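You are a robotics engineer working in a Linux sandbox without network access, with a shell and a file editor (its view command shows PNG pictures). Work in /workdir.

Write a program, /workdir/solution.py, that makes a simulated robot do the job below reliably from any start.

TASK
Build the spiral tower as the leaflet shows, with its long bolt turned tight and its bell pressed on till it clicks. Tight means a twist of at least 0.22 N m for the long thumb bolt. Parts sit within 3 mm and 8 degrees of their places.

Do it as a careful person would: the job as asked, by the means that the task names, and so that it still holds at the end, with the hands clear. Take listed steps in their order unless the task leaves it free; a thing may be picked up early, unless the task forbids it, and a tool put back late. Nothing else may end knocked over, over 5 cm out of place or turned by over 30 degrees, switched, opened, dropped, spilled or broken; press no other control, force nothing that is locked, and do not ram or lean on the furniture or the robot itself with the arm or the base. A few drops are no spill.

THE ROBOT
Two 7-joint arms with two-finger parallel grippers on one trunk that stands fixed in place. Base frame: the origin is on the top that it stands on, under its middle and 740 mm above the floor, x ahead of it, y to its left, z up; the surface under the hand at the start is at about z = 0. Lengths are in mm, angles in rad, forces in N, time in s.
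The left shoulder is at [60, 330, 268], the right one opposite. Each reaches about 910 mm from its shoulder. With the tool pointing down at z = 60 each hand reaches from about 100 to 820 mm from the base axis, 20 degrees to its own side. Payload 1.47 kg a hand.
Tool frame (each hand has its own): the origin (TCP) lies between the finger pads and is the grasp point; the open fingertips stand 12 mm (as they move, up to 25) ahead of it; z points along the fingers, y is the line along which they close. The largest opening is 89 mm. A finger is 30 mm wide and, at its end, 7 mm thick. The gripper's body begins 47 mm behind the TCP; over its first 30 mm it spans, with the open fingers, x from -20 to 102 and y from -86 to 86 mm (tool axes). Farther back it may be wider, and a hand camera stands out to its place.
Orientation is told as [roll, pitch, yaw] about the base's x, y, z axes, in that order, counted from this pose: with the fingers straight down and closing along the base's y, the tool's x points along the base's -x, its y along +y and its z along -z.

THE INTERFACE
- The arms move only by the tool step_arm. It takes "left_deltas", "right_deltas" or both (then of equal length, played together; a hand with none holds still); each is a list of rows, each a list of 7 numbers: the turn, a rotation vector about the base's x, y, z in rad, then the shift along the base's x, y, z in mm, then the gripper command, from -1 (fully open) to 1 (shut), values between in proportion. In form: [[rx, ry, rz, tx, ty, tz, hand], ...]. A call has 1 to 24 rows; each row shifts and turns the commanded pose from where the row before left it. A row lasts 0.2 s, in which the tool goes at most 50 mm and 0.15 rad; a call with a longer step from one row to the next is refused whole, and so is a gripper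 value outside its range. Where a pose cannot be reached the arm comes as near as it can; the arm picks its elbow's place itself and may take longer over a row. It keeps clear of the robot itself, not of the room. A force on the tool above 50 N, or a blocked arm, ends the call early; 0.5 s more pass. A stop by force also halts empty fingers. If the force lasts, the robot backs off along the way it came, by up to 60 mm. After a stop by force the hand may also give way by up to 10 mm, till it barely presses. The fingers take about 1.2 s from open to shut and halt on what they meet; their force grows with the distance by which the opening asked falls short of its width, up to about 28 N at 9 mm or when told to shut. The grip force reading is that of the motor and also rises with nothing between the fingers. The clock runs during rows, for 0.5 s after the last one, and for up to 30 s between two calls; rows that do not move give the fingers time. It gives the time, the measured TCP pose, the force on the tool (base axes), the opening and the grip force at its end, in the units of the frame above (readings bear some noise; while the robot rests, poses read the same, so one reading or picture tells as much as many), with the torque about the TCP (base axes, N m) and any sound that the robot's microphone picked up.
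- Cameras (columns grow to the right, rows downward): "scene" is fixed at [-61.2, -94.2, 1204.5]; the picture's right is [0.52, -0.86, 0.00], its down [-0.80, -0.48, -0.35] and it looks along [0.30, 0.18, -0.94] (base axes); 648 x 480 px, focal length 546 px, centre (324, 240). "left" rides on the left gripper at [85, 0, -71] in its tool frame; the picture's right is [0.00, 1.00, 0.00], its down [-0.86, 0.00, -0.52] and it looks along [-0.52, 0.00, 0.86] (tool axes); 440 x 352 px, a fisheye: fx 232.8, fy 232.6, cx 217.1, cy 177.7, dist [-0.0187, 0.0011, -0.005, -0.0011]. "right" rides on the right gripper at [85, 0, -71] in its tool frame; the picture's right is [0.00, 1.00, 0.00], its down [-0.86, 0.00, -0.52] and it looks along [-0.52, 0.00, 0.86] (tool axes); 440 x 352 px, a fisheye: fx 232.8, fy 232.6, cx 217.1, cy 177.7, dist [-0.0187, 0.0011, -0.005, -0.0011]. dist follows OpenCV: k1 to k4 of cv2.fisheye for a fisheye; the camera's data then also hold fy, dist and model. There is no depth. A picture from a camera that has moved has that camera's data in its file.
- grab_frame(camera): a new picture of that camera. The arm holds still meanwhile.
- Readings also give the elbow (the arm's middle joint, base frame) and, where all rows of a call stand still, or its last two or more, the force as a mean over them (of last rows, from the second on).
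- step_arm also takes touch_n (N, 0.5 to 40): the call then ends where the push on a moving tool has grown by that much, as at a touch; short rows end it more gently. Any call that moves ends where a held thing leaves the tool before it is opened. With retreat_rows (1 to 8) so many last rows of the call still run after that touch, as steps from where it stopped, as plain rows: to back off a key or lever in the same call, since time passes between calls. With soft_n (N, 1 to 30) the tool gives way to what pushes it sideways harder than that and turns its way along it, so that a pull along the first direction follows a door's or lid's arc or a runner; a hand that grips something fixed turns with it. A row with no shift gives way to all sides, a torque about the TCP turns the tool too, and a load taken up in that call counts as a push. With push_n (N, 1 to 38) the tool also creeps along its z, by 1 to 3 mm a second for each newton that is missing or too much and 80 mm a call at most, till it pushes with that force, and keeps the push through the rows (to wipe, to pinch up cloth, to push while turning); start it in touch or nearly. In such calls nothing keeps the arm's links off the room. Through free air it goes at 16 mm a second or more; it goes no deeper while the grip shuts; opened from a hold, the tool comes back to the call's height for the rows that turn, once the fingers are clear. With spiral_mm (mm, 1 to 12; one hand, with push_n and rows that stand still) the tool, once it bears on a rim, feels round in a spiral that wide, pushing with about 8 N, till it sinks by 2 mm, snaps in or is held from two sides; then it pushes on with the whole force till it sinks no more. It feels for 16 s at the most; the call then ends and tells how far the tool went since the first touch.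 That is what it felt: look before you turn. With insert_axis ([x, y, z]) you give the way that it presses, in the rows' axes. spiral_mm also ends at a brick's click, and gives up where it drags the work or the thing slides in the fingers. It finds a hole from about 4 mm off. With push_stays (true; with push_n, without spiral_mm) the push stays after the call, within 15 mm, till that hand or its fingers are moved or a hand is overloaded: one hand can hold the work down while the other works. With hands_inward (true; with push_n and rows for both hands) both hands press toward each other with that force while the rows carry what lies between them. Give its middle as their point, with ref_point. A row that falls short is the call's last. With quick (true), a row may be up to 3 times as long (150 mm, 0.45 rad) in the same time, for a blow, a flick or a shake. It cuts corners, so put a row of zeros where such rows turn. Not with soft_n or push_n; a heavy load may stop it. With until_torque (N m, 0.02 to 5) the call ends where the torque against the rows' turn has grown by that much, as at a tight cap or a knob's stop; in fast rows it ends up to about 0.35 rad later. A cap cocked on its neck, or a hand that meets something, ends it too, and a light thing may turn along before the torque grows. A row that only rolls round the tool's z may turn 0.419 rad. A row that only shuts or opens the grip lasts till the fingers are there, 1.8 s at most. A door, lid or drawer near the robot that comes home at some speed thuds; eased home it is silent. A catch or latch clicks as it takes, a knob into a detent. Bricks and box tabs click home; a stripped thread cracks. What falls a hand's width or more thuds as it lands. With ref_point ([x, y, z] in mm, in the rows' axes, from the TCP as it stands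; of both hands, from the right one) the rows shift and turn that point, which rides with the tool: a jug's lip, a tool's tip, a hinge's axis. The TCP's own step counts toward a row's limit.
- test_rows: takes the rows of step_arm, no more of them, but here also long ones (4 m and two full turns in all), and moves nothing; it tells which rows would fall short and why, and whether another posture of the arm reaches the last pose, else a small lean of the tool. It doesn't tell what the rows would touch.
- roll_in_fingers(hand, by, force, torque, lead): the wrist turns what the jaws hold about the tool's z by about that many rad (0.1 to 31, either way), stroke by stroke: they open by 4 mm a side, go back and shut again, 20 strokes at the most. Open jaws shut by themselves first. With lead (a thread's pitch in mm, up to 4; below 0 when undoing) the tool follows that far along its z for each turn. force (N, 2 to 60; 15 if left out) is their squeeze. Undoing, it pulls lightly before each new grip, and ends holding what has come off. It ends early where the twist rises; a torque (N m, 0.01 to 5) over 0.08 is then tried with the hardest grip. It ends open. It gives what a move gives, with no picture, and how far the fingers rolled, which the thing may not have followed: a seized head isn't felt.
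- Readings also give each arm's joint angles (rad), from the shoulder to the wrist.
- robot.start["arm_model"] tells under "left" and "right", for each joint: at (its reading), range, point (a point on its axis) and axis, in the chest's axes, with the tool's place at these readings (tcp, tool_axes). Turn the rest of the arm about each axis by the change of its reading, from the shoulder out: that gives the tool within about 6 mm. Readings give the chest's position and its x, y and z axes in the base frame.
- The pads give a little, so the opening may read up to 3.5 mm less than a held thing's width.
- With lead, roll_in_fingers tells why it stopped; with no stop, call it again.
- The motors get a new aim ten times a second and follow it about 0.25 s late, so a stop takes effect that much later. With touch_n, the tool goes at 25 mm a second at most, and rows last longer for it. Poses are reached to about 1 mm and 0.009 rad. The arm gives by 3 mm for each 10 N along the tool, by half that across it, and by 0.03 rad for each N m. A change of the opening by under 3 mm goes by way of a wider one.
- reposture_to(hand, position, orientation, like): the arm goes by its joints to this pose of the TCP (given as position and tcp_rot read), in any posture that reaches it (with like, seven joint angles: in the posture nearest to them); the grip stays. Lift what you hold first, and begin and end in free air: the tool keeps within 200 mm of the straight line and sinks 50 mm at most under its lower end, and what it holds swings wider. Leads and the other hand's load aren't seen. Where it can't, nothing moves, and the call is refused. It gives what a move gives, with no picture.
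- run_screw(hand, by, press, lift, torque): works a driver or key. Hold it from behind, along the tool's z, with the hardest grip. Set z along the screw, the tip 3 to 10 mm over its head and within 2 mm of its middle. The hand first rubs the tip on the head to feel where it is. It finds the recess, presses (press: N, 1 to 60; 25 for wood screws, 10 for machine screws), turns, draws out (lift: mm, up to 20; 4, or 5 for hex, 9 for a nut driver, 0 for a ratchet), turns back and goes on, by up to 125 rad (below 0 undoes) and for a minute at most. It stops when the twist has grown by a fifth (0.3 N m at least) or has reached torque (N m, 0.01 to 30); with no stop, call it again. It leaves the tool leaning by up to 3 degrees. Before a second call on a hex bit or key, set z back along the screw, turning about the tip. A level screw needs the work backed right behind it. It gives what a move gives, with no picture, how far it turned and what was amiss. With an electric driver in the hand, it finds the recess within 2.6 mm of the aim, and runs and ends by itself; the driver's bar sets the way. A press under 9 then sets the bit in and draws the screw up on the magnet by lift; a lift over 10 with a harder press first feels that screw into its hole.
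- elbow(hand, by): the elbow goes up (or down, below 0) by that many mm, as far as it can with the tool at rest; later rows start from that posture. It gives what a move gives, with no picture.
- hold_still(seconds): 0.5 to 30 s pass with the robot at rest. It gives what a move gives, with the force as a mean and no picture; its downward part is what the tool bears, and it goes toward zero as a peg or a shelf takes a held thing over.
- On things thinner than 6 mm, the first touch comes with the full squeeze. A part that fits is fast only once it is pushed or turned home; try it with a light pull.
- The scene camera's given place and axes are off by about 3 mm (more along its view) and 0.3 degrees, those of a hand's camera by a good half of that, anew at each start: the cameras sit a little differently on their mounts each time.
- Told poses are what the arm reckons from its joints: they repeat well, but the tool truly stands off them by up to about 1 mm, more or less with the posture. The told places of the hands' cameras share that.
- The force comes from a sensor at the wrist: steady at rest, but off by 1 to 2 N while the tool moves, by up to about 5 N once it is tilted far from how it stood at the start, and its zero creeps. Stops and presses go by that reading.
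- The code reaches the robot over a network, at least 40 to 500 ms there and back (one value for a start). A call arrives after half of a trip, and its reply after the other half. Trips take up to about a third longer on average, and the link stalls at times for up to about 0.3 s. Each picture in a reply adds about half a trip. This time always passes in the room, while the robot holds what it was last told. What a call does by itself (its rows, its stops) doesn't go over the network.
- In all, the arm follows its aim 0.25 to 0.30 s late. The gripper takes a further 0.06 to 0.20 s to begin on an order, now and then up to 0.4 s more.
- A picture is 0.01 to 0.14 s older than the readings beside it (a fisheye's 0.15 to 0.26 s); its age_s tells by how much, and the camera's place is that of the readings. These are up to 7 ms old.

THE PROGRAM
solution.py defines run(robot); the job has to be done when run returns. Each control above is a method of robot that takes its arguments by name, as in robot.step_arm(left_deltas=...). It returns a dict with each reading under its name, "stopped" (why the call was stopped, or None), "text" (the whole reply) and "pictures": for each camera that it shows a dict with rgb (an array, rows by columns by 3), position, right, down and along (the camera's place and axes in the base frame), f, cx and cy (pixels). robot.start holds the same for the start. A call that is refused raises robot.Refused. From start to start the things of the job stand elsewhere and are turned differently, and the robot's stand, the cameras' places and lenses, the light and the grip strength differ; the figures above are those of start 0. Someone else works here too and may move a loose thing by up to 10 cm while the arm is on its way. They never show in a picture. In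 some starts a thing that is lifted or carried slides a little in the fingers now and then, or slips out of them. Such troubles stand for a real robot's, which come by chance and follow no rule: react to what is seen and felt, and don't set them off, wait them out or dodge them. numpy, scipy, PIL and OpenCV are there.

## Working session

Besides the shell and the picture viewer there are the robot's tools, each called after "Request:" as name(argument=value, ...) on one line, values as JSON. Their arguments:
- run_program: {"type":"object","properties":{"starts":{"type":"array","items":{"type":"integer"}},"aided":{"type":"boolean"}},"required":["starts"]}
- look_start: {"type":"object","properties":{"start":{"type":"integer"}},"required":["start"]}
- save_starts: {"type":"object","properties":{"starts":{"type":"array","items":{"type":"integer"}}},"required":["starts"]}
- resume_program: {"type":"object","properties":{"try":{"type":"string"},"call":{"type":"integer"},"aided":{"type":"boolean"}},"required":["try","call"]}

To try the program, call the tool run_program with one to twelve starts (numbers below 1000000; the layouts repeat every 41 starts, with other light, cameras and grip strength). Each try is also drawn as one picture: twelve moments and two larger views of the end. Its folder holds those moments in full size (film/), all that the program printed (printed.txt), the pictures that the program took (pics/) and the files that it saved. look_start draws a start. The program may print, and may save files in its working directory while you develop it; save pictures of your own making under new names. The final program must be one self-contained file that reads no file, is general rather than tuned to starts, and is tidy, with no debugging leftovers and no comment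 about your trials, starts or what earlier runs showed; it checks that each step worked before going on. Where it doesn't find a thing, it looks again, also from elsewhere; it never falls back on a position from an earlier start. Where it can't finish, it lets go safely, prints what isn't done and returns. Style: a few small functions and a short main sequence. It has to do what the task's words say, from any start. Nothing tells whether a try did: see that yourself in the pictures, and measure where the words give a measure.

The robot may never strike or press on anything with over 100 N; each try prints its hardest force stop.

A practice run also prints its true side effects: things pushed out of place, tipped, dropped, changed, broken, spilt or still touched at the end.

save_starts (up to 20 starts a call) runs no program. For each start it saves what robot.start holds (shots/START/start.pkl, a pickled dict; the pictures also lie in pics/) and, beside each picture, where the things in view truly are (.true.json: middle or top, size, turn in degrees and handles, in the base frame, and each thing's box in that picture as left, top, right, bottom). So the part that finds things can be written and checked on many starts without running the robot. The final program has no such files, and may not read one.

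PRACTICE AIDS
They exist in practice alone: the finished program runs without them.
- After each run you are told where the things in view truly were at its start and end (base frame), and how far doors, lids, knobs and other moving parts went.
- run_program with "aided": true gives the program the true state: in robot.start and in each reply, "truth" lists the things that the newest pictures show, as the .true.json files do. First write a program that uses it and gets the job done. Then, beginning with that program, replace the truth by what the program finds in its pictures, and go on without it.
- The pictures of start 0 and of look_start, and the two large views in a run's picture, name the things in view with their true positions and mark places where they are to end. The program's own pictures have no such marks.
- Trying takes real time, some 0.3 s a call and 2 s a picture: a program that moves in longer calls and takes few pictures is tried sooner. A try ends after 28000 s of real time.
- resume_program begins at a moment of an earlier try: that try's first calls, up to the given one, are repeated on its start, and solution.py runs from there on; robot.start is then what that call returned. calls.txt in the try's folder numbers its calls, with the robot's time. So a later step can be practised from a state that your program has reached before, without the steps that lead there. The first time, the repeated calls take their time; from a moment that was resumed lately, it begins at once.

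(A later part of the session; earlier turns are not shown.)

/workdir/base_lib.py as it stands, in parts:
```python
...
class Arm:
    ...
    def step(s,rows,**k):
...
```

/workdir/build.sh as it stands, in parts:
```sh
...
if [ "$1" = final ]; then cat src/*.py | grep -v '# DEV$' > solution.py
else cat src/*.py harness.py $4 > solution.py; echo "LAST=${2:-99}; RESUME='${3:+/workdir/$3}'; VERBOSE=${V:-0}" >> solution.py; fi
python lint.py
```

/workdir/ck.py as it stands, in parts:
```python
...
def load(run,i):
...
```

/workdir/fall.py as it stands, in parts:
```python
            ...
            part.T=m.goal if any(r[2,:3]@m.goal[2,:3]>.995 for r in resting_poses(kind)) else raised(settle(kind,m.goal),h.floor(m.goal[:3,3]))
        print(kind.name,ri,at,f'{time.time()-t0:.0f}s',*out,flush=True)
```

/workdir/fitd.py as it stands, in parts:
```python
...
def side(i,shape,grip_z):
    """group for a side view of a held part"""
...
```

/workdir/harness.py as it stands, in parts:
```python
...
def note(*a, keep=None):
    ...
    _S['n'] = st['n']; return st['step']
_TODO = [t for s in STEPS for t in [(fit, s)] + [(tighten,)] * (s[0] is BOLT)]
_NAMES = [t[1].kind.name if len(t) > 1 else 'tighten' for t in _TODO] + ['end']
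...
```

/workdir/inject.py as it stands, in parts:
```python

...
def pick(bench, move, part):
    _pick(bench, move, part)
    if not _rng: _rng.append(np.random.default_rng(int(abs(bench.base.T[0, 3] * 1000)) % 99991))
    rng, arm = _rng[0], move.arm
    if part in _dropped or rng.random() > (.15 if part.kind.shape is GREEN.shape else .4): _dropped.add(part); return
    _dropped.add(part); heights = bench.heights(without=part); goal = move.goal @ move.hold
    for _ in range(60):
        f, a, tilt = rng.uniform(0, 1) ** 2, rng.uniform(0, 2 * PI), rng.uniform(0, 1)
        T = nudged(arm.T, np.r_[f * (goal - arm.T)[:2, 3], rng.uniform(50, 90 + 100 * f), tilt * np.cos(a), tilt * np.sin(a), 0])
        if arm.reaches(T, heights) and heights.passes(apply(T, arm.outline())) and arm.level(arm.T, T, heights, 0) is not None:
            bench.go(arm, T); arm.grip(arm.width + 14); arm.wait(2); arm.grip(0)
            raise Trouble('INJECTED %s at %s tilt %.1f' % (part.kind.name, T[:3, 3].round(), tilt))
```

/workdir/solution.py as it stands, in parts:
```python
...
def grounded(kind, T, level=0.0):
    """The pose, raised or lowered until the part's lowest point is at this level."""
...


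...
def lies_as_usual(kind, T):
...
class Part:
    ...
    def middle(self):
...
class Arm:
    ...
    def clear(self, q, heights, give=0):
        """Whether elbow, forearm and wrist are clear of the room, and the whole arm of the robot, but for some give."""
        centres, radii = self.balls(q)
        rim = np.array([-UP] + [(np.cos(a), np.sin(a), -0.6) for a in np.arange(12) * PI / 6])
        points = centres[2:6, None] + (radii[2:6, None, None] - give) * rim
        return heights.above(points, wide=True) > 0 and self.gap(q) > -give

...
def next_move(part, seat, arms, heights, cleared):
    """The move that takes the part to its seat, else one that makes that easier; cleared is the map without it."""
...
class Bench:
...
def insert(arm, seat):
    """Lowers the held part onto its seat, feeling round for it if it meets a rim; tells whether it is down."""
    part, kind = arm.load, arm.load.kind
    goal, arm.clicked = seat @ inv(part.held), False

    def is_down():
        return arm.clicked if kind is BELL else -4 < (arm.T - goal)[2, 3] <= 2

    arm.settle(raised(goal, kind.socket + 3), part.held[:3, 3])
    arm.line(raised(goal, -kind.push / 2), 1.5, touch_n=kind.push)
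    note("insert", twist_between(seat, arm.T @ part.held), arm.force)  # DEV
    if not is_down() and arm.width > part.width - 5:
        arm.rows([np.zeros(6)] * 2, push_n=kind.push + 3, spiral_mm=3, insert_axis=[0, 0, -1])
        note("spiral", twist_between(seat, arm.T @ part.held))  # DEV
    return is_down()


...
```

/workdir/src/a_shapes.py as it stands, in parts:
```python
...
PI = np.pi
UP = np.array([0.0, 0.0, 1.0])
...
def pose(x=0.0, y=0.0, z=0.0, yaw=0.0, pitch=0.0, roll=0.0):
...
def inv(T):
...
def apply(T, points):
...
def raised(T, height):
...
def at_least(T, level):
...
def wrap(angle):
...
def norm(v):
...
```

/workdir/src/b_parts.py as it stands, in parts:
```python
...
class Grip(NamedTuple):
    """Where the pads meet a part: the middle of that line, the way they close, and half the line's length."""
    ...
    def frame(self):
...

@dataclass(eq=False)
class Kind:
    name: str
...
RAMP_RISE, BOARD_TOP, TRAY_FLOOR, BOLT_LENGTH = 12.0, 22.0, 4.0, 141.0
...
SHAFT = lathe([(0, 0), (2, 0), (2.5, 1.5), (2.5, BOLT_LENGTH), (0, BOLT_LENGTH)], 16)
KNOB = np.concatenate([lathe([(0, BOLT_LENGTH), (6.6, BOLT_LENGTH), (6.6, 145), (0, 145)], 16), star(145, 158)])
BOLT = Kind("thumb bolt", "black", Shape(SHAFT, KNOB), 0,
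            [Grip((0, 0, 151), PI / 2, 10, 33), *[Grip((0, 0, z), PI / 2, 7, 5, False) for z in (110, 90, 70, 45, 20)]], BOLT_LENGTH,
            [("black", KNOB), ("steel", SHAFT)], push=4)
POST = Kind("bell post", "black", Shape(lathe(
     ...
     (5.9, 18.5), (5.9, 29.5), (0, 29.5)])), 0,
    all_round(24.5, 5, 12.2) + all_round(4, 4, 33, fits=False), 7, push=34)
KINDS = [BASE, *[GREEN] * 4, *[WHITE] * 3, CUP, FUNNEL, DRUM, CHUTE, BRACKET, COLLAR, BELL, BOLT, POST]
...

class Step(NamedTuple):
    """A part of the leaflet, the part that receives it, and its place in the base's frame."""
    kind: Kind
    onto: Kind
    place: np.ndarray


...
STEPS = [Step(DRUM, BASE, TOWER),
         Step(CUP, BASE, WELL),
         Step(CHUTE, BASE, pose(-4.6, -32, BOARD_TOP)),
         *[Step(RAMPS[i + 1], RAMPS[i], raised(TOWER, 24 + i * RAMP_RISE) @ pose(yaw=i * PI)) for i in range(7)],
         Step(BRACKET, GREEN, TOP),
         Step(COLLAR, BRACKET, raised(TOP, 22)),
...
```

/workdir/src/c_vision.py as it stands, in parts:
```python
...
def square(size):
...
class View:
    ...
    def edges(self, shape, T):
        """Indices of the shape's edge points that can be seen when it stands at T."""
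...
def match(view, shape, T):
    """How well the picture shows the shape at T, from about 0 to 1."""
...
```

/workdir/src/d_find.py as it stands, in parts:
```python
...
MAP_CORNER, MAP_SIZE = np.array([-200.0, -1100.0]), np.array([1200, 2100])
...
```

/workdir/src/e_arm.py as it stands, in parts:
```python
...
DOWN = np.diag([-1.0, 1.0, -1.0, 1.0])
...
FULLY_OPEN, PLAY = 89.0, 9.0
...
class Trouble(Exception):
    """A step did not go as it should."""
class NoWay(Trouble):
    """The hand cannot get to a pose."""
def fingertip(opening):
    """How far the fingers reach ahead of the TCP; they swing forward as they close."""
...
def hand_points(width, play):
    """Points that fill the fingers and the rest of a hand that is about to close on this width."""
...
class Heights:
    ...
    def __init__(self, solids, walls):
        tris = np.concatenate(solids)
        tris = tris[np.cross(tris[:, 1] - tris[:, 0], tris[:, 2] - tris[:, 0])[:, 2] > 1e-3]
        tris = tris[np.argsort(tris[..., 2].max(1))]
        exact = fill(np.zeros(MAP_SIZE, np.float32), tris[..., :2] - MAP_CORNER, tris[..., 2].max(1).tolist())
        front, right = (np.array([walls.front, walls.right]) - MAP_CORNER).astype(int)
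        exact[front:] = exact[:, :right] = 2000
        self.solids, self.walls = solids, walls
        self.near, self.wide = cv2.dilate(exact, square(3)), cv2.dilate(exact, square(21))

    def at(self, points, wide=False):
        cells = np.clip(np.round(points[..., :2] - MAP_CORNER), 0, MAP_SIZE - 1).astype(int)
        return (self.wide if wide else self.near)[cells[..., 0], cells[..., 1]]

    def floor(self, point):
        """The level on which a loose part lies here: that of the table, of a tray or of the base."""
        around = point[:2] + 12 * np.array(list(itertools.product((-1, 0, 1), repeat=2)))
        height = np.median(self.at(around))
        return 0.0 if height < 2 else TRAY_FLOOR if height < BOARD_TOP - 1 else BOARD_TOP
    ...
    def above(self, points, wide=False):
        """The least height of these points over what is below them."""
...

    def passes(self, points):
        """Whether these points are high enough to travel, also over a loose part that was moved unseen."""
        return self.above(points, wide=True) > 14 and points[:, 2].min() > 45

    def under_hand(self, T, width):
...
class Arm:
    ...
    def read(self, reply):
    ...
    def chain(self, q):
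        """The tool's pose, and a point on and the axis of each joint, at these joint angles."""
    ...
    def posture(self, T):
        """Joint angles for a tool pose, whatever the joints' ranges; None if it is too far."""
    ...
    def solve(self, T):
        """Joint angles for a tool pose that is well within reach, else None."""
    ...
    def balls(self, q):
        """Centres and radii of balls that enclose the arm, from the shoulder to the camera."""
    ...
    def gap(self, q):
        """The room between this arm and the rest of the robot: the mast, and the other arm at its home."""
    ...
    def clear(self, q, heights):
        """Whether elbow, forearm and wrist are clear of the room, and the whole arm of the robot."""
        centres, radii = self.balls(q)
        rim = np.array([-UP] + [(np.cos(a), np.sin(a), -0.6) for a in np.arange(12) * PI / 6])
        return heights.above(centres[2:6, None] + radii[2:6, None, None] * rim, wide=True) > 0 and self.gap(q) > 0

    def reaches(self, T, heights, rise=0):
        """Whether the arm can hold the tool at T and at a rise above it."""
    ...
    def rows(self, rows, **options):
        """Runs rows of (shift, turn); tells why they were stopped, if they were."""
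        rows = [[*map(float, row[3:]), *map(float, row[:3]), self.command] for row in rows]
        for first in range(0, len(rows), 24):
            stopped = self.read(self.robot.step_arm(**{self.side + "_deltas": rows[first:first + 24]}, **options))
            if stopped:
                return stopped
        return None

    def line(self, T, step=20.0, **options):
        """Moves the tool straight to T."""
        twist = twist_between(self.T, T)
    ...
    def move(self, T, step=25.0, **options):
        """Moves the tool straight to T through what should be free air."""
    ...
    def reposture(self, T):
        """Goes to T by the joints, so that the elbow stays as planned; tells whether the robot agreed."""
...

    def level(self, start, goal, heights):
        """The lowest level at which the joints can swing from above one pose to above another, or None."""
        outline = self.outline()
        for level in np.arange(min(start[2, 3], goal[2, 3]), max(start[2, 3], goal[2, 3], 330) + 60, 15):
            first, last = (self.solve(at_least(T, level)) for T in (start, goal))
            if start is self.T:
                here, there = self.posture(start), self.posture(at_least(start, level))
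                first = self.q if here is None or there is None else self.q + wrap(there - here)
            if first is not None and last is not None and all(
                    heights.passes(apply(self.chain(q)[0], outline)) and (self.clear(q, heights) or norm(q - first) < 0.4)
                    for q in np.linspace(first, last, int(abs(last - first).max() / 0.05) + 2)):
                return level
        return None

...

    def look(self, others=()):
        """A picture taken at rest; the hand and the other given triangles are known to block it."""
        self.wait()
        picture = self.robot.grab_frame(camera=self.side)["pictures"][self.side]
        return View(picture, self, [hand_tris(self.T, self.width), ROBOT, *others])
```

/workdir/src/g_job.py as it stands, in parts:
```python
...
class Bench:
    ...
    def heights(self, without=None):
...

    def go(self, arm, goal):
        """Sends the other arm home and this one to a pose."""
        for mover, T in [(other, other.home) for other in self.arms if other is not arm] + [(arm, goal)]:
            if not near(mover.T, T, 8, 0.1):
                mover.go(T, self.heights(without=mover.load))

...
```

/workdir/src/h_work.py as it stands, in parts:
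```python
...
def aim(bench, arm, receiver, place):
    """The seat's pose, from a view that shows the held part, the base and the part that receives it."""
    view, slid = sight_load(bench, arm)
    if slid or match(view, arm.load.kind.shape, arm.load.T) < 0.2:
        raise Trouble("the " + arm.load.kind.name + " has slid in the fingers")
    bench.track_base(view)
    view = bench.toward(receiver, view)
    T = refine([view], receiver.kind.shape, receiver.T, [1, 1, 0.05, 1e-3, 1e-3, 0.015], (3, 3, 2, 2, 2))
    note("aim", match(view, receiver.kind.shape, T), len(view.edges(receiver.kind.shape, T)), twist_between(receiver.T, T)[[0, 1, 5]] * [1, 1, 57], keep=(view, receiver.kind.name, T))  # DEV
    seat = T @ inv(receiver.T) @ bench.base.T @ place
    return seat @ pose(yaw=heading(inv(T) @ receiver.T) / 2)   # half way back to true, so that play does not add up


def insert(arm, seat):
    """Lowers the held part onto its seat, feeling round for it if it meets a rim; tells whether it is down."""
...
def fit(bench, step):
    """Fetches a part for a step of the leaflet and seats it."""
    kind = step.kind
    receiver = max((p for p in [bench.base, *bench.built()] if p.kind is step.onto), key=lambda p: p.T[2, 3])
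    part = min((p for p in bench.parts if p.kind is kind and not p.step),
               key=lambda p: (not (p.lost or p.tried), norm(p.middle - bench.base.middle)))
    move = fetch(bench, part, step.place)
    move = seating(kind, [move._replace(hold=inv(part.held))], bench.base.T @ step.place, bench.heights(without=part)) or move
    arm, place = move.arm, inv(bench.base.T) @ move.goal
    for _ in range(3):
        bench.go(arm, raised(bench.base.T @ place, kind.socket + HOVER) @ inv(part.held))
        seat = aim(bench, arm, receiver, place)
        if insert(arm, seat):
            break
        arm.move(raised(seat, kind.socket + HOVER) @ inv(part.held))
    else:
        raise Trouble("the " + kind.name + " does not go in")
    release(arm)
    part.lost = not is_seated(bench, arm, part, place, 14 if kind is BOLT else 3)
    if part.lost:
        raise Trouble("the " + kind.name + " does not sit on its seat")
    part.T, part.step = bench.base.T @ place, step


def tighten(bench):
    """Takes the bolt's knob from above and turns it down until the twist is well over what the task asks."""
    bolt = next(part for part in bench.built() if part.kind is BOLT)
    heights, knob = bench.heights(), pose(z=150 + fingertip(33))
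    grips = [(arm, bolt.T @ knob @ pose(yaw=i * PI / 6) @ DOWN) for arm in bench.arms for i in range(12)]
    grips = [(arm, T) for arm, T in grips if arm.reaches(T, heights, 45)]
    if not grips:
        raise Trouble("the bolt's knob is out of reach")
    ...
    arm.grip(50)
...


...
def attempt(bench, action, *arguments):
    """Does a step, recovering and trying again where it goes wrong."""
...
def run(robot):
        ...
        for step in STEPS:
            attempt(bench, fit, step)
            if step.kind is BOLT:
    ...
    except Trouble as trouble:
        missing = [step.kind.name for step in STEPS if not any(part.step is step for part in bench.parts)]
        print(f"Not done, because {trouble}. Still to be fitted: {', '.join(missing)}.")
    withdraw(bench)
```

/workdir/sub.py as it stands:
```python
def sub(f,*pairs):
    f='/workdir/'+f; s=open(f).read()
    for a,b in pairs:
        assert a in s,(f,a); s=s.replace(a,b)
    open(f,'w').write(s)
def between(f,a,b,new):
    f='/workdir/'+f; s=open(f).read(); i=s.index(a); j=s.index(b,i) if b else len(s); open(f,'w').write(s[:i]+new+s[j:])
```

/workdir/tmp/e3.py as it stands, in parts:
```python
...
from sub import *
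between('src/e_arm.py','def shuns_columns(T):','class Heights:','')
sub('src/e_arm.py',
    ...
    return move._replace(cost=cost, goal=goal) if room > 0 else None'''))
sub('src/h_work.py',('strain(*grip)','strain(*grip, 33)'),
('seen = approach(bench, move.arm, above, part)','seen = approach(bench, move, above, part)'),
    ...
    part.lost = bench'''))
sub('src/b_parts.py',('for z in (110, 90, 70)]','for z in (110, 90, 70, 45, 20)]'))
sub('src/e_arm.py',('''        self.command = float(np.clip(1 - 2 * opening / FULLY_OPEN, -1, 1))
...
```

```bash
cd /workdir; awk '($1>=132 && $1<=160) || ($1>=250 && $1<=275) || ($1>=325 && $1<=385) || ($1>=470 && $1<=490)|| ($1>=545 && $1<=565)' runs/024_start17/log.txt | grep -v ' base ' | cut -c1-210
```

```text
134 238/507 after [0.55 0.55 0.44] 0.55 [-0.04  0.15  0.1   0.01  0.   -0.01] #16
134 238/507 === step 3 green ramp
134 238/508 plan left 2.21 True 73.2 [-14.25 -11.96  19.57] [ 0.  0. -1.] [331.69 -15.6   46.01] 1.0
139 247/519 locate green ramp [0.69 0.63 0.67 0.62] [286.71 179.48   4.01] [-0.72  1.61  0.01 -0.    0.    0.03] #17
139 247/520 plan left 1.6 True 73.2 [-14.25 -11.96  19.57] [ 0. -0. -1.] [331.69 -15.6   46.01] 1.0
144 255/529 down None [-0.24  0.04 -0.68 -0.    0.01 -0.  ] [0.3 0.  0.3]
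145 257/535 gripped 21.6
147 258/540 locate green ramp [ 0.05  0.    0.04 -0.01] [289.69 179.57   4.  ] [ 2.98  0.09 -0.01  0.   -0.   -0.03] #18
147 258/540 TROUBLE the fingers missed the green ramp
154 270/557 green [('green r', 274, 219, 10, 60), ('green r', 273, 219, 14, 58), ('green r', 251, 235, 39, 11), ('green r', 268, 233, 39, 10)]
253 445/887 down None [-0.2   0.02  1.18 -0.   -0.   -0.  ] [ 0.1 -0.1  0.4]
254 447/890 gripped 74.0
256 448/892 locate white ramp [0.63 0.59 0.56 0.52] [375.42 313.78   4.01] [ 0.93 -1.    2.51 -0.01 -0.01 -0.07] #39
260 455/904 in hand 74.0 0.26 [-0.19 -0.1  -0.22  0.    0.01  0.  ] #40
260 455/905 slid 0.63 [ 2.33  0.16  5.82 -0.01  0.17 -0.02] #41
260 455/905 TROUBLE the white ramp has slid in the fingers
266 463/920 in hand 74.0 0.63 [ 0.07 -0.09  0.21 -0.   -0.    0.  ] #42
268 468/926 lay stopped in row 6 (left hand): the force on the too [ 0.44 -0.22  1.44  0.    0.   -0.  ]
270 471/930 plan right 2.53 True 73.2 [-14.25 -11.96  19.57] [ 0.  0. -1.] [330.9  -15.76  82.01] 1.0
275 479/940 locate white ramp [0.66 0.61 0.64 0.59] [379.71 179.49   4.  ] [ 0.18 -1.38 -0.01  0.   -0.   -0.01] #43
275 479/941 plan right 1.87 True 73.2 [-14.25 -11.96  19.57] [ 0. -0. -1.] [330.9  -15.76  82.01] 1.0
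328 554/1072 locate white ramp [0.64 0.59 0.62 0.57] [185.93 312.37   0.01] [-0.76  0.31  0.02 -0.    0.    0.  ] #55
328 554/1073 plan right 3.93 False 73.2 [-16.08  -9.78  22.51] [-0.27  0.32 -0.91] [359.2  178.67   4.01] 1.0
335 566/1084 down None [ 1.39  2.39  5.28  0.01 -0.01  0.  ] [0.  0.4 4.9]
335 566/1084 TROUBLE the fingers met something at the white ramp
342 576/1099 white [('white r', 168, 307, 10, 55), ('white r', 168, 306, 6, 53), ('white r', 149, 283, 35, 9), ('white r', 156, 278, 35, 9)]
353 598/1180 examine white ramp 15 0.68 935 [168.21 308.02  10.21] [ 0.01 -0.    1.  ] #56
353 598/1180 examine white ramp 15 0.61 881 [168.21 308.02  10.21] [ 0.01 -0.    1.  ] #57
353 598/1180 examine white ramp 15 0.61 938 [168.21 308.02  10.21] [ 0.01 -0.    1.  ] #58
353 598/1181 plan left 5.63 False 24 [-12.79  41.43  41.23] [-0.54 -0.2  -0.82] [358.79 178.94   4.01] 1.0
357 633/1213 locate white ramp [0.64 0.61 0.63 0.6 ] [187.32 314.06  -0.01] [ 1.1   1.79  1.02 -0.   -0.01  0.  ] #59
357 633/1214 plan left 4.86 False 24 [-3.53 44.79 33.84] [-0.54 -0.2  -0.82] [358.77 178.95   4.01] 1.0
358 636/1216   > step_arm ["left hand out of reach, approached as far as the arm can: row 1 (row 1: the arm would meet the robot's body; short by 10.0 mm and 0.0 rad)"]
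359 637/1217   > step_arm ["left hand out of reach, approached as far as the arm can: row 1 (row 1: the arm would meet the robot's body; short by 25.0 mm and 0.017 rad)"]
359 637/1217 TROUBLE the hand fell short
359 637/1218 plan left 5.29 False 73.2 [-15.93  -9.95  28.56] [-0.37  0.44 -0.82] [358.77 178.95   4.01] 1.0
363 643/1224 locate white ramp [0.63 0.58 0.62 0.57] [187.01 311.92  -0.  ] [-0.31 -2.14  0.   -0.   -0.   -0.01] #60
363 643/1226 plan left 4.62 False 73.2 [-15.93  -9.95  28.49] [-0.37  0.44 -0.82] [358.9  178.87   4.01] 1.0
370 654/1235 down None [ 0.08 -0.54  1.02  0.01 -0.    0.  ] [-0.5 -0.2  3.5]
371 655/1237 gripped 74.0
373 656/1240 locate white ramp [0.6  0.55 0.58 0.53] [185.72 312.18  -0.  ] [-1.29  0.26 -0.    0.    0.   -0.03] #61
377 661/1248 in hand 73.7 -0.01 [ 0.01 -0.06  0.1  -0.    0.    0.  ] #62
377 661/1249 slid 0.28 [ 5.28 -0.12 -8.7  -0.02  0.66  0.  ] #63
377 661/1249 TROUBLE the white ramp has slid in the fingers
382 667/1259 in hand 73.7 0.31 [-0.01 -0.32 -0.2  -0.01 -0.    0.01] #64
382 667/1259 slid 0.46 [ 2.92  0.07 -1.23  0.01  0.14  0.01] #65
382 667/1259 TROUBLE the white ramp has slid in the fingers
385 670/1265 in hand 73.7 0.47 [-0.64 -0.07 -0.2  -0.   -0.   -0.  ] #66
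385 670/1266 slid 0.48 [-1.17  0.2   1.5  -0.01  0.01  0.  ] #67
473 841/1590 down None [ 0.68  0.47 -0.72  0.    0.    0.  ] [0.  0.4 0.5]
474 843/1592 gripped 33.5
476 844/1594 locate funnel bracket [0.58 0.55 0.57 0.54] [ 170.81 -255.77    0.01] [ 0.15  0.14  0.01 -0.    0.    0.  ] #82
480 851/1606 in hand 33.5 0.26 [-0.11  0.08  0.32  0.02  0.01  0.01] #83
480 851/1606 slid 0.63 [-2.48  0.09  0.08 -0.01 -0.22 -0.01] #84
480 851/1606 TROUBLE the funnel bracket has slid in the fingers
485 858/1619 in hand 33.5 0.64 [-0.36  0.07  1.49 -0.02  0.02  0.01] #85
487 863/1628 lay stopped in row 6 (left hand): the force on the too [-0.22 -0.11  1.92  0.    0.   -0.  ]
489 866/1632 plan left 2.14 True 34 [ 0.    0.   32.42] [ 0.  0. -1.] [331.19 -15.05 129.96] 1.0
551 952/1779 down None [ 0.53 -0.24  0.27  0.    0.    0.  ] [-1.7  0.   2.6]
552 953/1781 gripped 34.0
554 954/1783 locate thumb bolt [0.56 0.51 0.55 0.5 ] [ 595.   -246.75    2.36] [-0.42 -0.68  0.   -0.    0.    0.01] #97
554 954/1784 draw clear [-12.99  -7.5    0.  ] 6
557 959/1789   > step_arm ['heard: thud']
558 960/1790   > reposture_to ['stopped (right hand): the held thing left the tool; the commanded pose is now the measured one']
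558 960/1790   swing right [ 466. -183.  161.] dt 0.9 dq [-0.41 -0.03 -0.02  0.03 -0.   -0.01  0.35]
558 960/1790 TROUBLE stopped (right hand): the held thing left the tool; the commanded pose is now the measured one
564 970/1802 black [('thumb b', 516, -381, 13, 25)]
```

```bash
cd /workdir; grep -n -E 'limit|leant|blocked' runs/024_start{17,20,22,12,7,21}/log.txt | cut -c1-250 | head; awk '($1>=355 && $1<=372) || ($1>=408 && $1<=420) || ($1>=448 && $1<=456) || ($1>=552 && $1<=568)' runs/024_start20/log.txt | grep -v ' base ' | cut -c1-260; grep walls runs/024_start20/log.txt
```

```text
runs/024_start17/log.txt:336:721 1387/2771   > step_arm ['heard: snap', 'stopped in row 17 (right hand): the force on the tool passed its limit at 50 N (the readings are from after the stop); the commanded pose is now the measured one']
359 671/1228 locate white ramp [0.66 0.6  0.65 0.59] [290.87 271.59   4.  ] [-0.11 -0.35 -0.01  0.   -0.   -0.01] #52
359 671/1229 plan left 4.14 True 22 [ 0.    0.   37.17] [ 0. -0. -1.] [ 136.63 -153.04   81.8 ] 1.0
363 679/1238 down None [ 0.73 -0.28 -0.46 -0.    0.   -0.  ] [-0.1  0.  -0.3]
364 681/1240 gripped 22.1
366 682/1244 locate white ramp [0.59 0.53 0.57 0.52] [290.89 271.13   4.02] [ 0.01 -0.46  0.02 -0.    0.    0.  ] #53
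367 684/1247 REFUSED reposture_to it found no way there; nothing moved
368 686/1250 REFUSED reposture_to it found no way there; nothing moved
368 686/1250 NoWay left [440.8 330.5 200.7] [ 136.24 -153.16  149.08] [-0.  0. -1.] [ 0.   -0.27 -0.01  2.4   0.    1.01 -0.01] [ 1.41  0.16  0.    2.09  0.    0.9  -1.2 ] True
368 686/1250 TROUBLE there is no clear way
372 691/1259 in hand 22.1 0.61 [ 0.32 -0.17  0.14  0.   -0.    0.  ] #54
412 754/1352 down None [ 0.49 -0.23  0.11 -0.   -0.   -0.  ] [-0.1 -0.1 -0.3]
413 757/1354 gripped 73.5
415 758/1358 locate green ramp [0.66 0.62 0.65 0.61] [423.09 -33.99   0.03] [ 1.19 -0.57  0.01 -0.    0.    0.  ] #61
416 760/1361 REFUSED reposture_to it found no way there; nothing moved
417 764/1367 REFUSED reposture_to it found no way there; nothing moved
417 764/1367 NoWay left [440.4 330.8 199.5] [ 119.73 -147.14  143.76] [-0.  0. -1.] [-0.   -0.27  0.    2.4   0.    1.   -0.  ] [ 1.45  0.14  0.    2.13  0.    0.88 -0.47] True
417 764/1367 TROUBLE there is no clear way
450 814/1452 after [0.66 0.39 0.26] 0.66 [ 0.37 -0.93 -0.04 -0.    0.01  0.01] #67
450 814/1452 === step 8 white ramp
450 814/1453 plan right 2.91 True 73.2 [-14.25 -11.96  19.57] [ 0.  0. -1.] [ 136.63 -153.28  105.78] 1.0
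451 818/1457 REFUSED reposture_to it found no way there; nothing moved
455 827/1465 locate white ramp [0.2  0.15 0.18 0.14] [380.89 281.25   4.  ] [ 7.18  6.79 -0.    0.   -0.    0.03] #68
552 1052/1876 down None [ 0.49  0.   -0.42 -0.   -0.    0.01] [ 0.5 -0.1 -0.2]
553 1054/1878 gripped 33.6
555 1055/1884 locate funnel bracket [0.6  0.56 0.59 0.55] [ 559.75 -472.36    0.01] [ 0.24  0.45  0.    0.   -0.   -0.05] #87
559 1060/1894 in hand 33.6 0.63 [ 0.3  -0.01  0.2  -0.    0.01  0.01] #88
559 1060/1895 aim 0.5 415 [ 0.06  0.36 -0.17] #89
561 1065/1905 insert [-0.23  0.58  4.47 -0.    0.    0.  ] [ 0.5  0.1 -0.1]
562 1082/1999   > step_arm ['the right tool went since the first touch: [3.1, 1.6, -3.9]']
562 1082/1999 spiral [ 2.98  3.47 -0.01  0.02  0.03  0.01]
567 1087/2016 after [0.61 0.22 0.16] 0.61 [ 0.04  0.12 -0.5  -0.01  0.01 -0.01] #90
567 1087/2016 === step 11 brass collar
567 1087/2017 plan right 2.98 True 26.3 [-0.    0.   25.84] [-0.  0. -1.] [ 136.67 -153.24  151.75] 1.0
23 34/49 walls [-726.  518.  712.] [524. -86.]
```

```bash
cd /workdir; cp -r src /tmp/src_024; cat > tmp/e1.py <<'EOF'
from sub import *
sub('src/e_arm.py',
('''        self.near, self.wide = cv2.dilate(exact, square(3)), cv2.dilate(exact, square(21))

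    def at(self, points, wide=False):
        cells = np.clip(np.round(points[..., :2] - MAP_CORNER), 0, MAP_SIZE - 1).astype(int)
        return (self.wide if wide else self.near)[cells[..., 0], cells[..., 1]]
''','''        self.near, self.wide = cv2.dilate(exact, square(3)), cv2.dilate(exact, square(21))
        self.loose = cv2.dilate(exact * (exact < 300), square(51))

    @staticmethod
    def cells(points):
        return tuple(np.moveaxis(np.clip(np.round(points[..., :2] - MAP_CORNER), 0, MAP_SIZE - 1).astype(int), -1, 0))

    def at(self, points, wide=False):
        return (self.wide if wide else self.near)[self.cells(points)]
'''),
('''    def passes(self, points):
        """Whether these points are high enough to travel, also over a loose part that was moved unseen."""
        return self.above(points, wide=True) > 14 and points[:, 2].min() > 45
''','''    def passes(self, points, ample):
        """Whether these points are high enough to travel; if asked, amply clear of all that could be knocked over."""
        return (self.above(points, wide=True) > 14 and points[:, 2].min() > 45 + 10 * ample
                and not (ample and np.min(points[:, 2] - self.loose[self.cells(points)]) < 36))
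'''),
('''        centres, radii = self.balls(q)
        rim = np.array([-UP] + [(np.cos(a), np.sin(a), -0.6) for a in np.arange(12) * PI / 6])
        points = centres[2:6, None] + (radii[2:6, None, None] - give) * rim
        return heights.above(points, wide=True) > 0 and self.gap(q) > -give
''','''        (centres, radii), (_, at, axes) = self.balls(q), self.chain(q)
        centres, radii = np.r_[centres[2:6], at[3] + np.outer((-58, 58), axes[3])], np.r_[radii[2:6], 52, 52]
        rim = np.array([-UP] + [(np.cos(a), np.sin(a), -0.6) for a in np.arange(12) * PI / 6])
        points = centres[:, None] + (radii[:, None, None] - give) * rim
        return heights.above(points, wide=True) > 0 and self.gap(q) > -give
'''),
('''        """Whether elbow, forearm and wrist are clear of the room, and the whole arm of the robot, but for some give."""''',
 '''        """Whether the arm, with its elbow's broad hinge, is clear of the room and of the robot, but for some give."""'''),
('''        if stopped:
            raise Trouble(stopped)
        return True

    def back_off''','''        if stopped:
            self.barred += [T] * ("blocked" in stopped)
            raise Trouble(stopped)
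        return True

    def back_off'''))
between('src/e_arm.py','    def level(self','    def look(self','''    def crossing(self, start, goal, heights, ample, give):
        """The lowest poses above a start and a goal between which the joints can swing, and the goal; or None."""
        outline, levels = self.outline(), np.arange(min(start[2, 3], goal[2, 3]), max(start[2, 3], goal[2, 3], 330) + 60, 15)
        for level, rise in itertools.product(levels, (0, 30) if ample else (0,)):
            ends = at_least(start, level), at_least(raised(goal, rise), level)
            first, last = map(self.solve, ends)
            if start is self.T:
                here, there = self.posture(start), self.posture(ends[0])
                first = self.q if here is None or there is None else self.q + wrap(there - here)
            if first is not None and last is not None and all(
                    heights.passes(apply(self.chain(q)[0], outline), ample)
                    and self.clear(q, heights, give * (norm(q - first) < 0.4))
                    for q in np.linspace(first, last, int(abs(last - first).max() / 0.05) + 2)):
                return *ends, goal
        return None

    def swing(self, over_start, over_goal, goal):
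        """Up, across by the joints and down; tells whether the robot agreed."""
        if over_start[2, 3] > self.T[2, 3] + 2:
            self.back_off((over_start - self.T)[2, 3] * UP)
        if not self.reposture(over_goal):
            return False
        if over_goal[2, 3] > goal[2, 3] + 2:
            self.move(goal)
        return True

    def routes(self, goal, heights):
        """Clear ways to a pose as lists of crossings: direct or by a place near the shoulder; tight ones come last."""
        detours = [[pose(*self.shoulder[:2], z, bearing) @ pose(reach, yaw=PI) @ DOWN]
                   for z, reach, bearing in itertools.product((200, 320), (380, 290), (0, 0.5, -0.5, 1, -1))]
        for (ample, give), stops in itertools.product(((True, 0), (False, 0), (False, 25), (False, 55)), [[]] + detours):
            legs = (self.crossing(*leg, heights, ample, give) for leg in zip([self.T] + stops, stops + [goal]))
            route = list(itertools.takewhile(bool, legs))
            if len(route) > len(stops):
                if not ample or stops: note("route", ample, give, len(stops))  # DEV
                yield route

    def go(self, goal, heights):
        """Travels to a pose; one that cannot be reached is barred from later plans."""
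        routes = itertools.islice(self.routes(goal, heights), 2)
        if not any(all(self.swing(*crossing) for crossing in route) for route in routes):
            self.barred.append(goal)
            note("NoWay", self.side, self.T[:3, 3], goal[:3, 3], goal[:3, 2], self.q, self.solve(goal), bool(self.load))  # DEV
            raise NoWay("there is no clear way")

''')
sub('src/b_parts.py',
('''            [Grip((0, 0, 151), PI / 2, 10, 33), *[Grip((0, 0, z), PI / 2, 7, 5, False) for z in (110, 90, 70, 45, 20)]], BOLT_LENGTH,
            [("black", KNOB), ("steel", SHAFT)], push=4)''',
'''            [Grip((0, 0, 151), PI / 2, 10, 33)]
            + [Grip((0, 0, z), PI / 2 + aside, 7, 5, False) for z in (110, 90, 70, 45, 20) for aside in (0, 0.4, -0.4)],
            BOLT_LENGTH, [("black", KNOB), ("steel", SHAFT)], push=4)'''),
('7, push=34)','7, push=28)'))
sub('inject.py',("heights.passes(apply(T, arm.outline())) and arm.level(arm.T, T, heights, 0) is not None","heights.passes(apply(T, arm.outline()), False) and arm.crossing(arm.T, T, heights, False, 0)"))
EOF
python tmp/e1.py 2>&1 || PYTHONPATH=. python tmp/e1.py; OMP_NUM_THREADS=1 python tmp/u9.py | cut -c1-190 | head -70; for f in runs/02[34]_*/log.txt; do awk '/=== step/{s=$5} s==16 && ($3=="insert"||$3=="spiral")' $f; done | cut -c1-120
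```

```text
1.3 33 [ 199. -384.   30.] [ 0. -0. -1.] [-0.4  0.9 -0. ] ['far', 'far', ('J', [3], [3.38]), ('J', [1, 3], [-1.37, 3.25])]
3.8 5 [ 191. -362.   30.] [ 0. -0. -1.] [ 0.4 -0.9  0. ] ['gap-11', 'gap6', ('J', [1, 3], [-1.37, 3.46]), ('J', [1, 3], [-1.55, 3.29])]
3.8 5 [ 189. -357.   30.] [-0.1  0.2 -1. ] [-0.3  0.9  0.2] ['far', 'far', ('J', [3], [3.34]), ('J', [1, 3], [-1.27, 3.21])]
3.8 5 [ 191. -362.   30.] [ 0. -0. -1.] [-0.4  0.9 -0. ] [('J', [6], [-2.97]), ('J', [6], [-2.97]), ('J', [1, 3], [-1.37, 3.46]), ('J', [1, 3], [-1.55, 3.29])]
0
733 1592/2845 insert None [ 1.4   2.26 -3.77 -0.   -0.   -0.  ] [-4.2 -8.2 24.9]
751 1443/3076 insert None [ 4.43 -4.35 -1.83 -0.01 -0.01  0.  ] [-1.8  2.8 17.6]
707 1216/2217 insert None [ 1.85  1.6  -3.67  0.    0.    0.  ] [-7.  -5.9 30. ]
528 984/1952 insert [ 5.42  1.26 -3.18  0.   -0.01 -0.  ] [-4.7 -2.3 25.7]
721 1387/2771 insert [-0.26  1.17 -4.68 -0.01  0.01  0.  ] [-3.3 -0.6  1.8]
751 1538/3039 insert [ 3.47 -4.32 -3.79 -0.01 -0.01 -0.  ] [ 0.6  4.9 19.9]
580 1171/2316 insert [ 1.17  0.64 -2.5  -0.   -0.01  0.01] [-1.3  0.   1.8]
515 887/1830 insert [ 1.   -3.34 -2.96 -0.   -0.    0.  ] [-7.1  3.9 27. ]
557 1110/2151 insert [ 4.23 -3.15 -3.98 -0.01 -0.01 -0.  ] [-4.3  1.6 24.5]
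```

```bash
cd /workdir; cat > tmp/e2.py <<'EOF'
from sub import *
sub('src/b_parts.py',('7, push=28)','7, push=34)'))
sub('src/e_arm.py',("centres, radii = np.r_[centres[2:6], at[3] + np.outer((-58, 58), axes[3])], np.r_[radii[2:6], 52, 52]",
"centres, radii = np.vstack([centres[2:6], at[3] + 58 * self.outward * axes[3]]), np.r_[radii[2:6], 52]"))
EOF
PYTHONPATH=. python tmp/e2.py; grep -n "aside in" src/b_parts.py; cat > tmp/u10.py <<'EOF'
import sys; sys.path.insert(0,'/workdir')
from ck import *
b=load('024_start28',12); p=[p for p in b.parts if p.kind is BOLT][0]
h=b.heights()
for g in BOLT.grips[1:7]:
  for lean in (-1.65,1.65,1.1,-1.1):
    turn=g.frame@pose(pitch=lean)@DOWN; T=p.T@turn@pose(0,0,g.depth-fingertip(5))
    if T[2,2]<0:
        f,bd=hand_points(5,PLAY); print(g.point,round(g.angle,1),lean,T[:3,3].round(),T[:3,2],h.above(apply(T,f)).round(1),h.above(apply(T,bd),True).round(1))
EOF
OMP_NUM_THREADS=1 python tmp/u10.py
```

```text
126:            + [Grip((0, 0, z), PI / 2 + aside, 7, 5, False) for z in (110, 90, 70, 45, 20) for aside in (0, 0.4, -0.4)],
(0, 0, 110) 1.6 1.65 [ 187. -351.   30.] [ 0.06 -0.16 -0.99] 2.8 -259.8
(0, 0, 110) 1.6 1.1 [ 191. -360.   29.] [-0.13  0.35 -0.93] 0.1 -1965.6
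(0, 0, 110) 2.0 1.65 [ 181. -354.   28.] [ 0.42 -0.01 -0.91] -16.0 -288.6
(0, 0, 110) 2.0 1.1 [ 185. -362.   27.] [ 0.19  0.48 -0.86] -19.0 -1976.1
(0, 0, 110) 1.2 1.65 [ 194. -349.   28.] [-0.31 -0.29 -0.91] -16.0 12.9
(0, 0, 110) 1.2 1.1 [ 196. -358.   27.] [-0.46  0.23 -0.86] -19.0 -1956.8
(0, 0, 90) 1.6 1.65 [ 180. -332.   28.] [ 0.06 -0.16 -0.99] 1.0 -261.6
(0, 0, 90) 1.6 1.1 [ 184. -341.   27.] [-0.13  0.35 -0.93] -1.7 -1924.2
(0, 0, 90) 2.0 1.65 [ 174. -335.   26.] [ 0.42 -0.01 -0.91] -17.1 -309.9
(0, 0, 90) 2.0 1.1 [ 178. -344.   26.] [ 0.19  0.48 -0.86] -20.8 -1951.3
(0, 0, 90) 1.2 1.65 [ 187. -330.   26.] [-0.31 -0.29 -0.91] -18.4 11.1
(0, 0, 90) 1.2 1.1 [ 189. -339.   26.] [-0.46  0.23 -0.86] -20.8 -1905.3
```

```bash
cd /workdir; cat > tmp/e2.py <<'EOF'
from sub import *
sub('src/b_parts.py',("""[Grip((0, 0, z), PI / 2 + aside, 7, 5, False) for z in (110, 90, 70, 45, 20) for aside in (0, 0.4, -0.4)],""",
"""[Grip((0, 0, z), PI / 2 + aside, depth, 5, False)
               for z in (110, 90, 70, 45, 20) for aside, depth in ((0, 7), (0.32, 4), (-0.32, 4))],"""))
EOF
PYTHONPATH=. python tmp/e2.py; OMP_NUM_THREADS=1 python tmp/u9.py | cut -c1-190 | head -40
```

```text
1.3 33 [ 199. -384.   30.] [ 0. -0. -1.] [-0.4  0.9 -0. ] ['far', 'far', ('J', [3], [3.38]), ('J', [1, 3], [-1.37, 3.25])]
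3.8 5 [ 191. -362.   30.] [ 0. -0. -1.] [ 0.4 -0.9  0. ] ['gap-11', 'ok', ('J', [1, 3], [-1.37, 3.46]), ('J', [1, 3], [-1.55, 3.29])]
3.8 5 [ 189. -357.   30.] [-0.1  0.2 -1. ] [-0.3  0.9  0.2] ['far', 'far', ('J', [3], [3.34]), ('J', [1, 3], [-1.27, 3.21])]
3.8 5 [ 191. -362.   30.] [ 0. -0. -1.] [-0.4  0.9 -0. ] [('J', [6], [-2.97]), ('J', [6], [-2.97]), ('J', [1, 3], [-1.37, 3.46]), ('J', [1, 3], [-1.55, 3.29])]
5.1 5 [ 194. -350.   32.] [-0.3  0.1 -0.9] [ 0.3 -0.9 -0.2] ['far', 'far', ('J', [3], [3.1]), 'ok']
5.2 5 [ 194. -352.   32.] [-0.3 -0.1 -0.9] [ 0.3 -0.9  0. ] ['ok', 'ok', ('J', [3], [3.15]), ('J', [3], [3.06])]
5.3 5 [ 193. -348.   31.] [-0.2 -0.3 -0.9] [ 0.4 -0.9  0.2] ['ok', 'ok', ('J', [3], [3.18]), ('J', [3], [3.1])]
5.4 5 [ 194. -349.   32.] [-0.2 -0.4 -0.9] [ 0.4 -0.9  0.3] ['ok', 'ok', ('J', [3], [3.18]), ('J', [3], [3.11])]
5.5 5 [ 192. -346.   32.] [-0.1 -0.6 -0.8] [ 0.4 -0.8  0.5] ['ok', 'ok', ('J', [3], [3.15]), ('J', [3], [3.1])]
6.0 5 [ 192. -346.   33.] [-0.  -0.7 -0.7] [ 0.4 -0.7  0.6] [('J', [4, 5], [1.88, 0.11]), ('J', [4, 5], [1.48, 0.1]), ('J', [3], [3.09]), ('J', [3], [3.08])]
6.4 5 [ 191. -342.   32.] [ 0.1 -0.8 -0.6] [ 0.4 -0.5  0.7] [('J', [5], [-0.58]), ('J', [5], [-0.47]), 'ok', 'gap163']
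6.0 5 [ 194. -347.   34.] [-0.4  0.2 -0.9] [-0.2  0.9  0.3] ['far', 'far', 'ok', 'ok']
5.1 5 [ 194. -350.   32.] [-0.3  0.1 -0.9] [-0.3  0.9  0.2] ['far', 'far', ('J', [3], [3.1]), 'ok']
5.2 5 [ 194. -352.   32.] [-0.3 -0.1 -0.9] [-0.3  0.9 -0. ] [('J', [6], [3.0]), ('J', [6], [3.04]), ('J', [3], [3.15]), ('J', [3], [3.06])]
5.3 5 [ 193. -348.   31.] [-0.2 -0.3 -0.9] [-0.4  0.9 -0.2] [('J', [6], [2.91]), ('J', [6], [2.97]), ('J', [3], [3.18]), ('J', [3], [3.1])]
5.4 5 [ 194. -349.   32.] [-0.2 -0.4 -0.9] [-0.4  0.9 -0.3] ['ok', ('J', [6], [2.87]), ('J', [3], [3.18]), ('J', [3], [3.11])]
5.5 5 [ 192. -346.   32.] [-0.1 -0.6 -0.8] [-0.4  0.8 -0.5] ['ok', 'ok', ('J', [3], [3.15]), ('J', [3], [3.1])]
5.4 5 [ 188. -335.   31.] [-0.4  0.2 -0.9] [ 0.2 -0.9 -0.3] ['far', 'far', 'ok', 'ok']
5.1 5 [ 187. -332.   31.] [-0.3  0.1 -0.9] [ 0.3 -0.9 -0.2] ['ok', 'ok', ('J', [3], [3.13]), 'ok']
5.2 5 [ 187. -333.   30.] [-0.3 -0.1 -0.9] [ 0.3 -0.9  0. ] ['ok', 'ok', ('J', [3], [3.17]), ('J', [3], [3.08])]
5.5 5 [ 188. -334.   31.] [-0.2 -0.3 -0.9] [ 0.4 -0.9  0.2] ['ok', 'ok', ('J', [3], [3.19]), ('J', [3], [3.1])]
5.7 5 [ 188. -334.   32.] [-0.2 -0.4 -0.9] [ 0.4 -0.9  0.3] ['ok', 'ok', ('J', [3], [3.17]), ('J', [3], [3.1])]
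5.9 5 [ 187. -330.   32.] [-0.1 -0.6 -0.8] [ 0.4 -0.8  0.5] [('J', [5], [0.19]), 'ok', ('J', [3], [3.13]), ('J', [3], [3.08])]
6.2 5 [ 185. -327.   32.] [-0.  -0.7 -0.7] [ 0.4 -0.7  0.6] [('J', [4, 5], [2.03, 0.11]), ('J', [4, 5], [1.62, 0.09]), 'ok', 'gap177']
6.4 5 [ 184. -324.   30.] [ 0.1 -0.8 -0.6] [ 0.4 -0.5  0.7] [('J', [5], [-0.63]), ('J', [5], [-0.51]), 'ok', 'gap146']
5.4 5 [ 188. -335.   31.] [-0.4  0.2 -0.9] [-0.2  0.9  0.3] ['far', 'far', 'ok', 'ok']
5.1 5 [ 187. -332.   31.] [-0.3  0.1 -0.9] [-0.3  0.9  0.2] [('J', [6], [3.04]), ('J', [6], [3.08]), ('J', [3], [3.13]), 'ok']
5.2 5 [ 187. -333.   30.] [-0.3 -0.1 -0.9] [-0.3  0.9 -0. ] [('J', [6], [2.97]), ('J', [6], [3.02]), ('J', [3], [3.17]), ('J', [3], [3.08])]
5.5 5 [ 188. -334.   31.] [-0.2 -0.3 -0.9] [-0.4  0.9 -0.2] [('J', [6], [2.88]), ('J', [6], [2.96]), ('J', [3], [3.19]), ('J', [3], [3.1])]
5.7 5 [ 188. -334.   32.] [-0.2 -0.4 -0.9] [-0.4  0.9 -0.3] ['ok', 'ok', ('J', [3], [3.17]), ('J', [3], [3.1])]
5.9 5 [ 187. -330.   32.] [-0.1 -0.6 -0.8] [-0.4  0.8 -0.5] [('J', [5], [0.19]), 'ok', ('J', [3], [3.13]), ('J', [3], [3.08])]
5.5 5 [ 184. -326.   28.] [-0.3 -0.1 -0.9] [ 0.3 -0.9  0. ] ['ok', 'ok', ('J', [3], [3.18]), ('J', [3], [3.09])]
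6.5 5 [ 183. -322.   31.] [-0.2 -0.3 -0.9] [ 0.4 -0.9  0.2] ['ok', 'ok', ('J', [3], [3.19]), ('J', [3], [3.1])]
7.4 5 [ 182. -318.   33.] [-0.2 -0.4 -0.9] [ 0.4 -0.9  0.3] ['ok', 'ok', ('J', [3], [3.16]), ('J', [3], [3.08])]
5.5 5 [ 184. -326.   28.] [-0.3 -0.1 -0.9] [-0.3  0.9 -0. ] [('J', [6], [2.96]), ('J', [6], [3.01]), ('J', [3], [3.18]), ('J', [3], [3.09])]
6.5 5 [ 183. -322.   31.] [-0.2 -0.3 -0.9] [-0.4  0.9 -0.2] [('J', [6], [2.86]), ('J', [6], [2.94]), ('J', [3], [3.19]), ('J', [3], [3.1])]
7.4 5 [ 182. -318.   33.] [-0.2 -0.4 -0.9] [-0.4  0.9 -0.3] ['ok', 'ok', ('J', [3], [3.16]), ('J', [3], [3.08])]
17
```

```bash
cd /workdir; cat > tmp/e2.py <<'EOF'
from sub import *
sub('src/h_work.py',
('''    seat = T @ inv(receiver.T)''','''    if receiver.step and len(view.edges(receiver.kind.shape, T)) > 90 and match(view, receiver.kind.shape, T) < 0.05:
        receiver.step, receiver.lost = None, True
        raise Trouble("the " + receiver.kind.name + " has left its seat")
    seat = T @ inv(receiver.T)'''),
('''    if not is_down() and arm.width > part.width - 5:''','''    if not is_down() and (arm.T - goal)[2, 3] > -4 and arm.width > part.width - 5:'''),
('''def tighten(bench):''','''def complete(bench, step):
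    """Does a step of the leaflet, and before it any earlier one whose part has come off again."""
    while step in bench.open_steps():
        fit(bench, bench.open_steps()[0])


def tighten(bench):'''),
('attempt(bench, fit, step)','attempt(bench, complete, step)'),
('''        missing = [step.kind.name for step in STEPS if not any(part.step is step for part in bench.parts)]
        print(f"Not done, because {trouble}. Still to be fitted: {', '.join(missing)}.")''',
'''        missing = ", ".join(step.kind.name for step in bench.open_steps())
        print(f"Not done, because {trouble}. Still to be fitted: {missing}.")'''))
sub('src/g_job.py',('''    def go(self, arm, goal):''','''    def open_steps(self):
        return [step for step in STEPS if step not in [part.step for part in self.parts]]

    def go(self, arm, goal):'''))
sub('src/b_parts.py',('''class Step(NamedTuple):''','''@dataclass(eq=False)
class Step:'''))
sub('harness.py',('[(fit, s)] + [(tighten,)] * (s[0] is BOLT)','[(complete, s)] + [(tighten,)] * (s.kind is BOLT)'))
s=open('sim.py').read().replace('step[0]','step.kind').replace('step[2]','step.place'); open('sim.py','w').write(s)
EOF
PYTHONPATH=. python tmp/e2.py; ./build.sh dev; ls runs | tail -40 | tr '\n' ' '; (OMP_NUM_THREADS=1 timeout 550 python sim.py 024_start28 024_start23 024_start20 024_start7 > tmp/s1.txt &  OMP_NUM_THREADS=1 timeout 550 python sim.py 024_start12 024_start17 024_start21 024_start22 > tmp/s2.txt; wait); cat tmp/s1.txt tmp/s2.txt | cut -c1-300
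```

```text
017_start1 017_start17 017_start3 017_start5 017_start7 017_start8 017_start9 018_start1 019_start0 019_start1 019_start3 019_start5 019_start7 019_start8 020_start10 020_start11 020_start2 020_start4 020_start6 020_start9 021_start11 022_start11 023_start12 023_start13 023_start14 023_start15 023_start16 023_start17 023_start18 023_start19 024_start12 024_start17 024_start20 024_start21 024_start22 024_start23 024_start28 024_start7 025_start23 026_start28 024_start28 47s ~ramp24/15 ~ramp24/0 ~bolt5/18 ~post14/45
024_start23 64s ~cup68/15 ~bolt33/0 ~post14/15
024_start20 70s ~drum40/0 ~cup68/0 ~chute21/0 ~ramp73/0 ~ramp73/0 ~bolt33/10
024_start7 53s ~ramp24/0 ~bolt33/0
024_start12 40s ~cup68/25 ~chute21/15
024_start17 39s ~bolt33/0
024_start21 52s ~ramp73/15 ~bolt5/0
024_start22 45s ~bolt33/0
```

```bash
cd /workdir
cat > stress.py <<'EOF'
"""offline: a loose part is shifted by up to 10 cm; does the planner still get it to its seat?"""
from ck import *
import time
rng=np.random.default_rng(int(sys.argv[1])); runs=sys.argv[2:]
while 1:
    run=runs[rng.integers(len(runs))]; si=int(rng.choice([0,1,2,3,6,10,11,12,13,14,15])); step=STEPS[si]; kind=step.kind
    try: b=load(run,si+(si>12))
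    except FileNotFoundError: continue
    ps=[p for p in b.parts if p.kind is kind and not p.step]
    if not ps: continue
    part=ps[rng.integers(len(ps))]; h=b.heights(without=part); T0=part.T
    if not lies_as_usual(kind,T0): continue
    for _ in range(200):
        a=rng.uniform(0,7); r=rng.uniform(30,100); T=pose(r*np.cos(a),r*np.sin(a))@pose(*part.middle,rng.uniform(-.5,.5))@pose(*-part.middle)@T0
        P=apply(T,kind.shape.points); f=h.at(P,True)
        if f.max()<9.1 and np.ptp(h.at(P))<.1 and P[:,0].min()>40: break
    else: continue
    part.T=grounded(kind,T,h.at(P).max()); at=part.middle[:2].round(); out=[]; t0=time.time()
    for k in range(4):
        m=next_move(part,b.base.T@step.place,b.arms,b.heights(),h)
        if m is None: out.append('NONE'); pickle.dump((run,si,b.parts.index(part),part.T),open(f'tmp/none_{run}_{si}_{int(at[0])}.pkl','wb')); break
        out.append(f'{m.arm.side[0]}{m.width:.0f}')
        if m.seats: break
        part.T=m.goal
    print(run,si,kind.name,at,f'{time.time()-t0:.0f}s',*out,flush=True)
EOF
OMP_NUM_THREADS=1 nohup nice -n 19 timeout 3000 python stress.py 1 019_start{0,1,3,5,8} 023_start{13,14,15,16,18,19} 024_start{12,17,20,21,22,7,28,23} > tmp/stress1.txt 2>&1 &
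sleep 20; cat tmp/stress1.txt; tail -1 solution.py
```

```text
023_start16 10 funnel bracket [ 416. -309.] 1s r34
019_start8 6 white ramp [274. 281.] 1s r73
019_start8 12 thumb bolt [ 586. -480.] 4s r33 l33
024_start17 0 foot drum [165.  70.] 1s r40
024_start22 3 green ramp [391. 363.] 1s l73
024_start12 1 catch cup [ 159. -459.] 5s r68 r68
019_start5 6 white ramp [311. 165.] 1s r73
024_start7 0 foot drum [ 275. -107.] 1s r40
019_start8 15 bell [ 627. -298.] 1s r12
024_start21 0 foot drum [386. -66.] 1s r40
023_start15 0 foot drum [ 189. -604.] 1s r40
LAST=99; RESUME=''; VERBOSE=0
```

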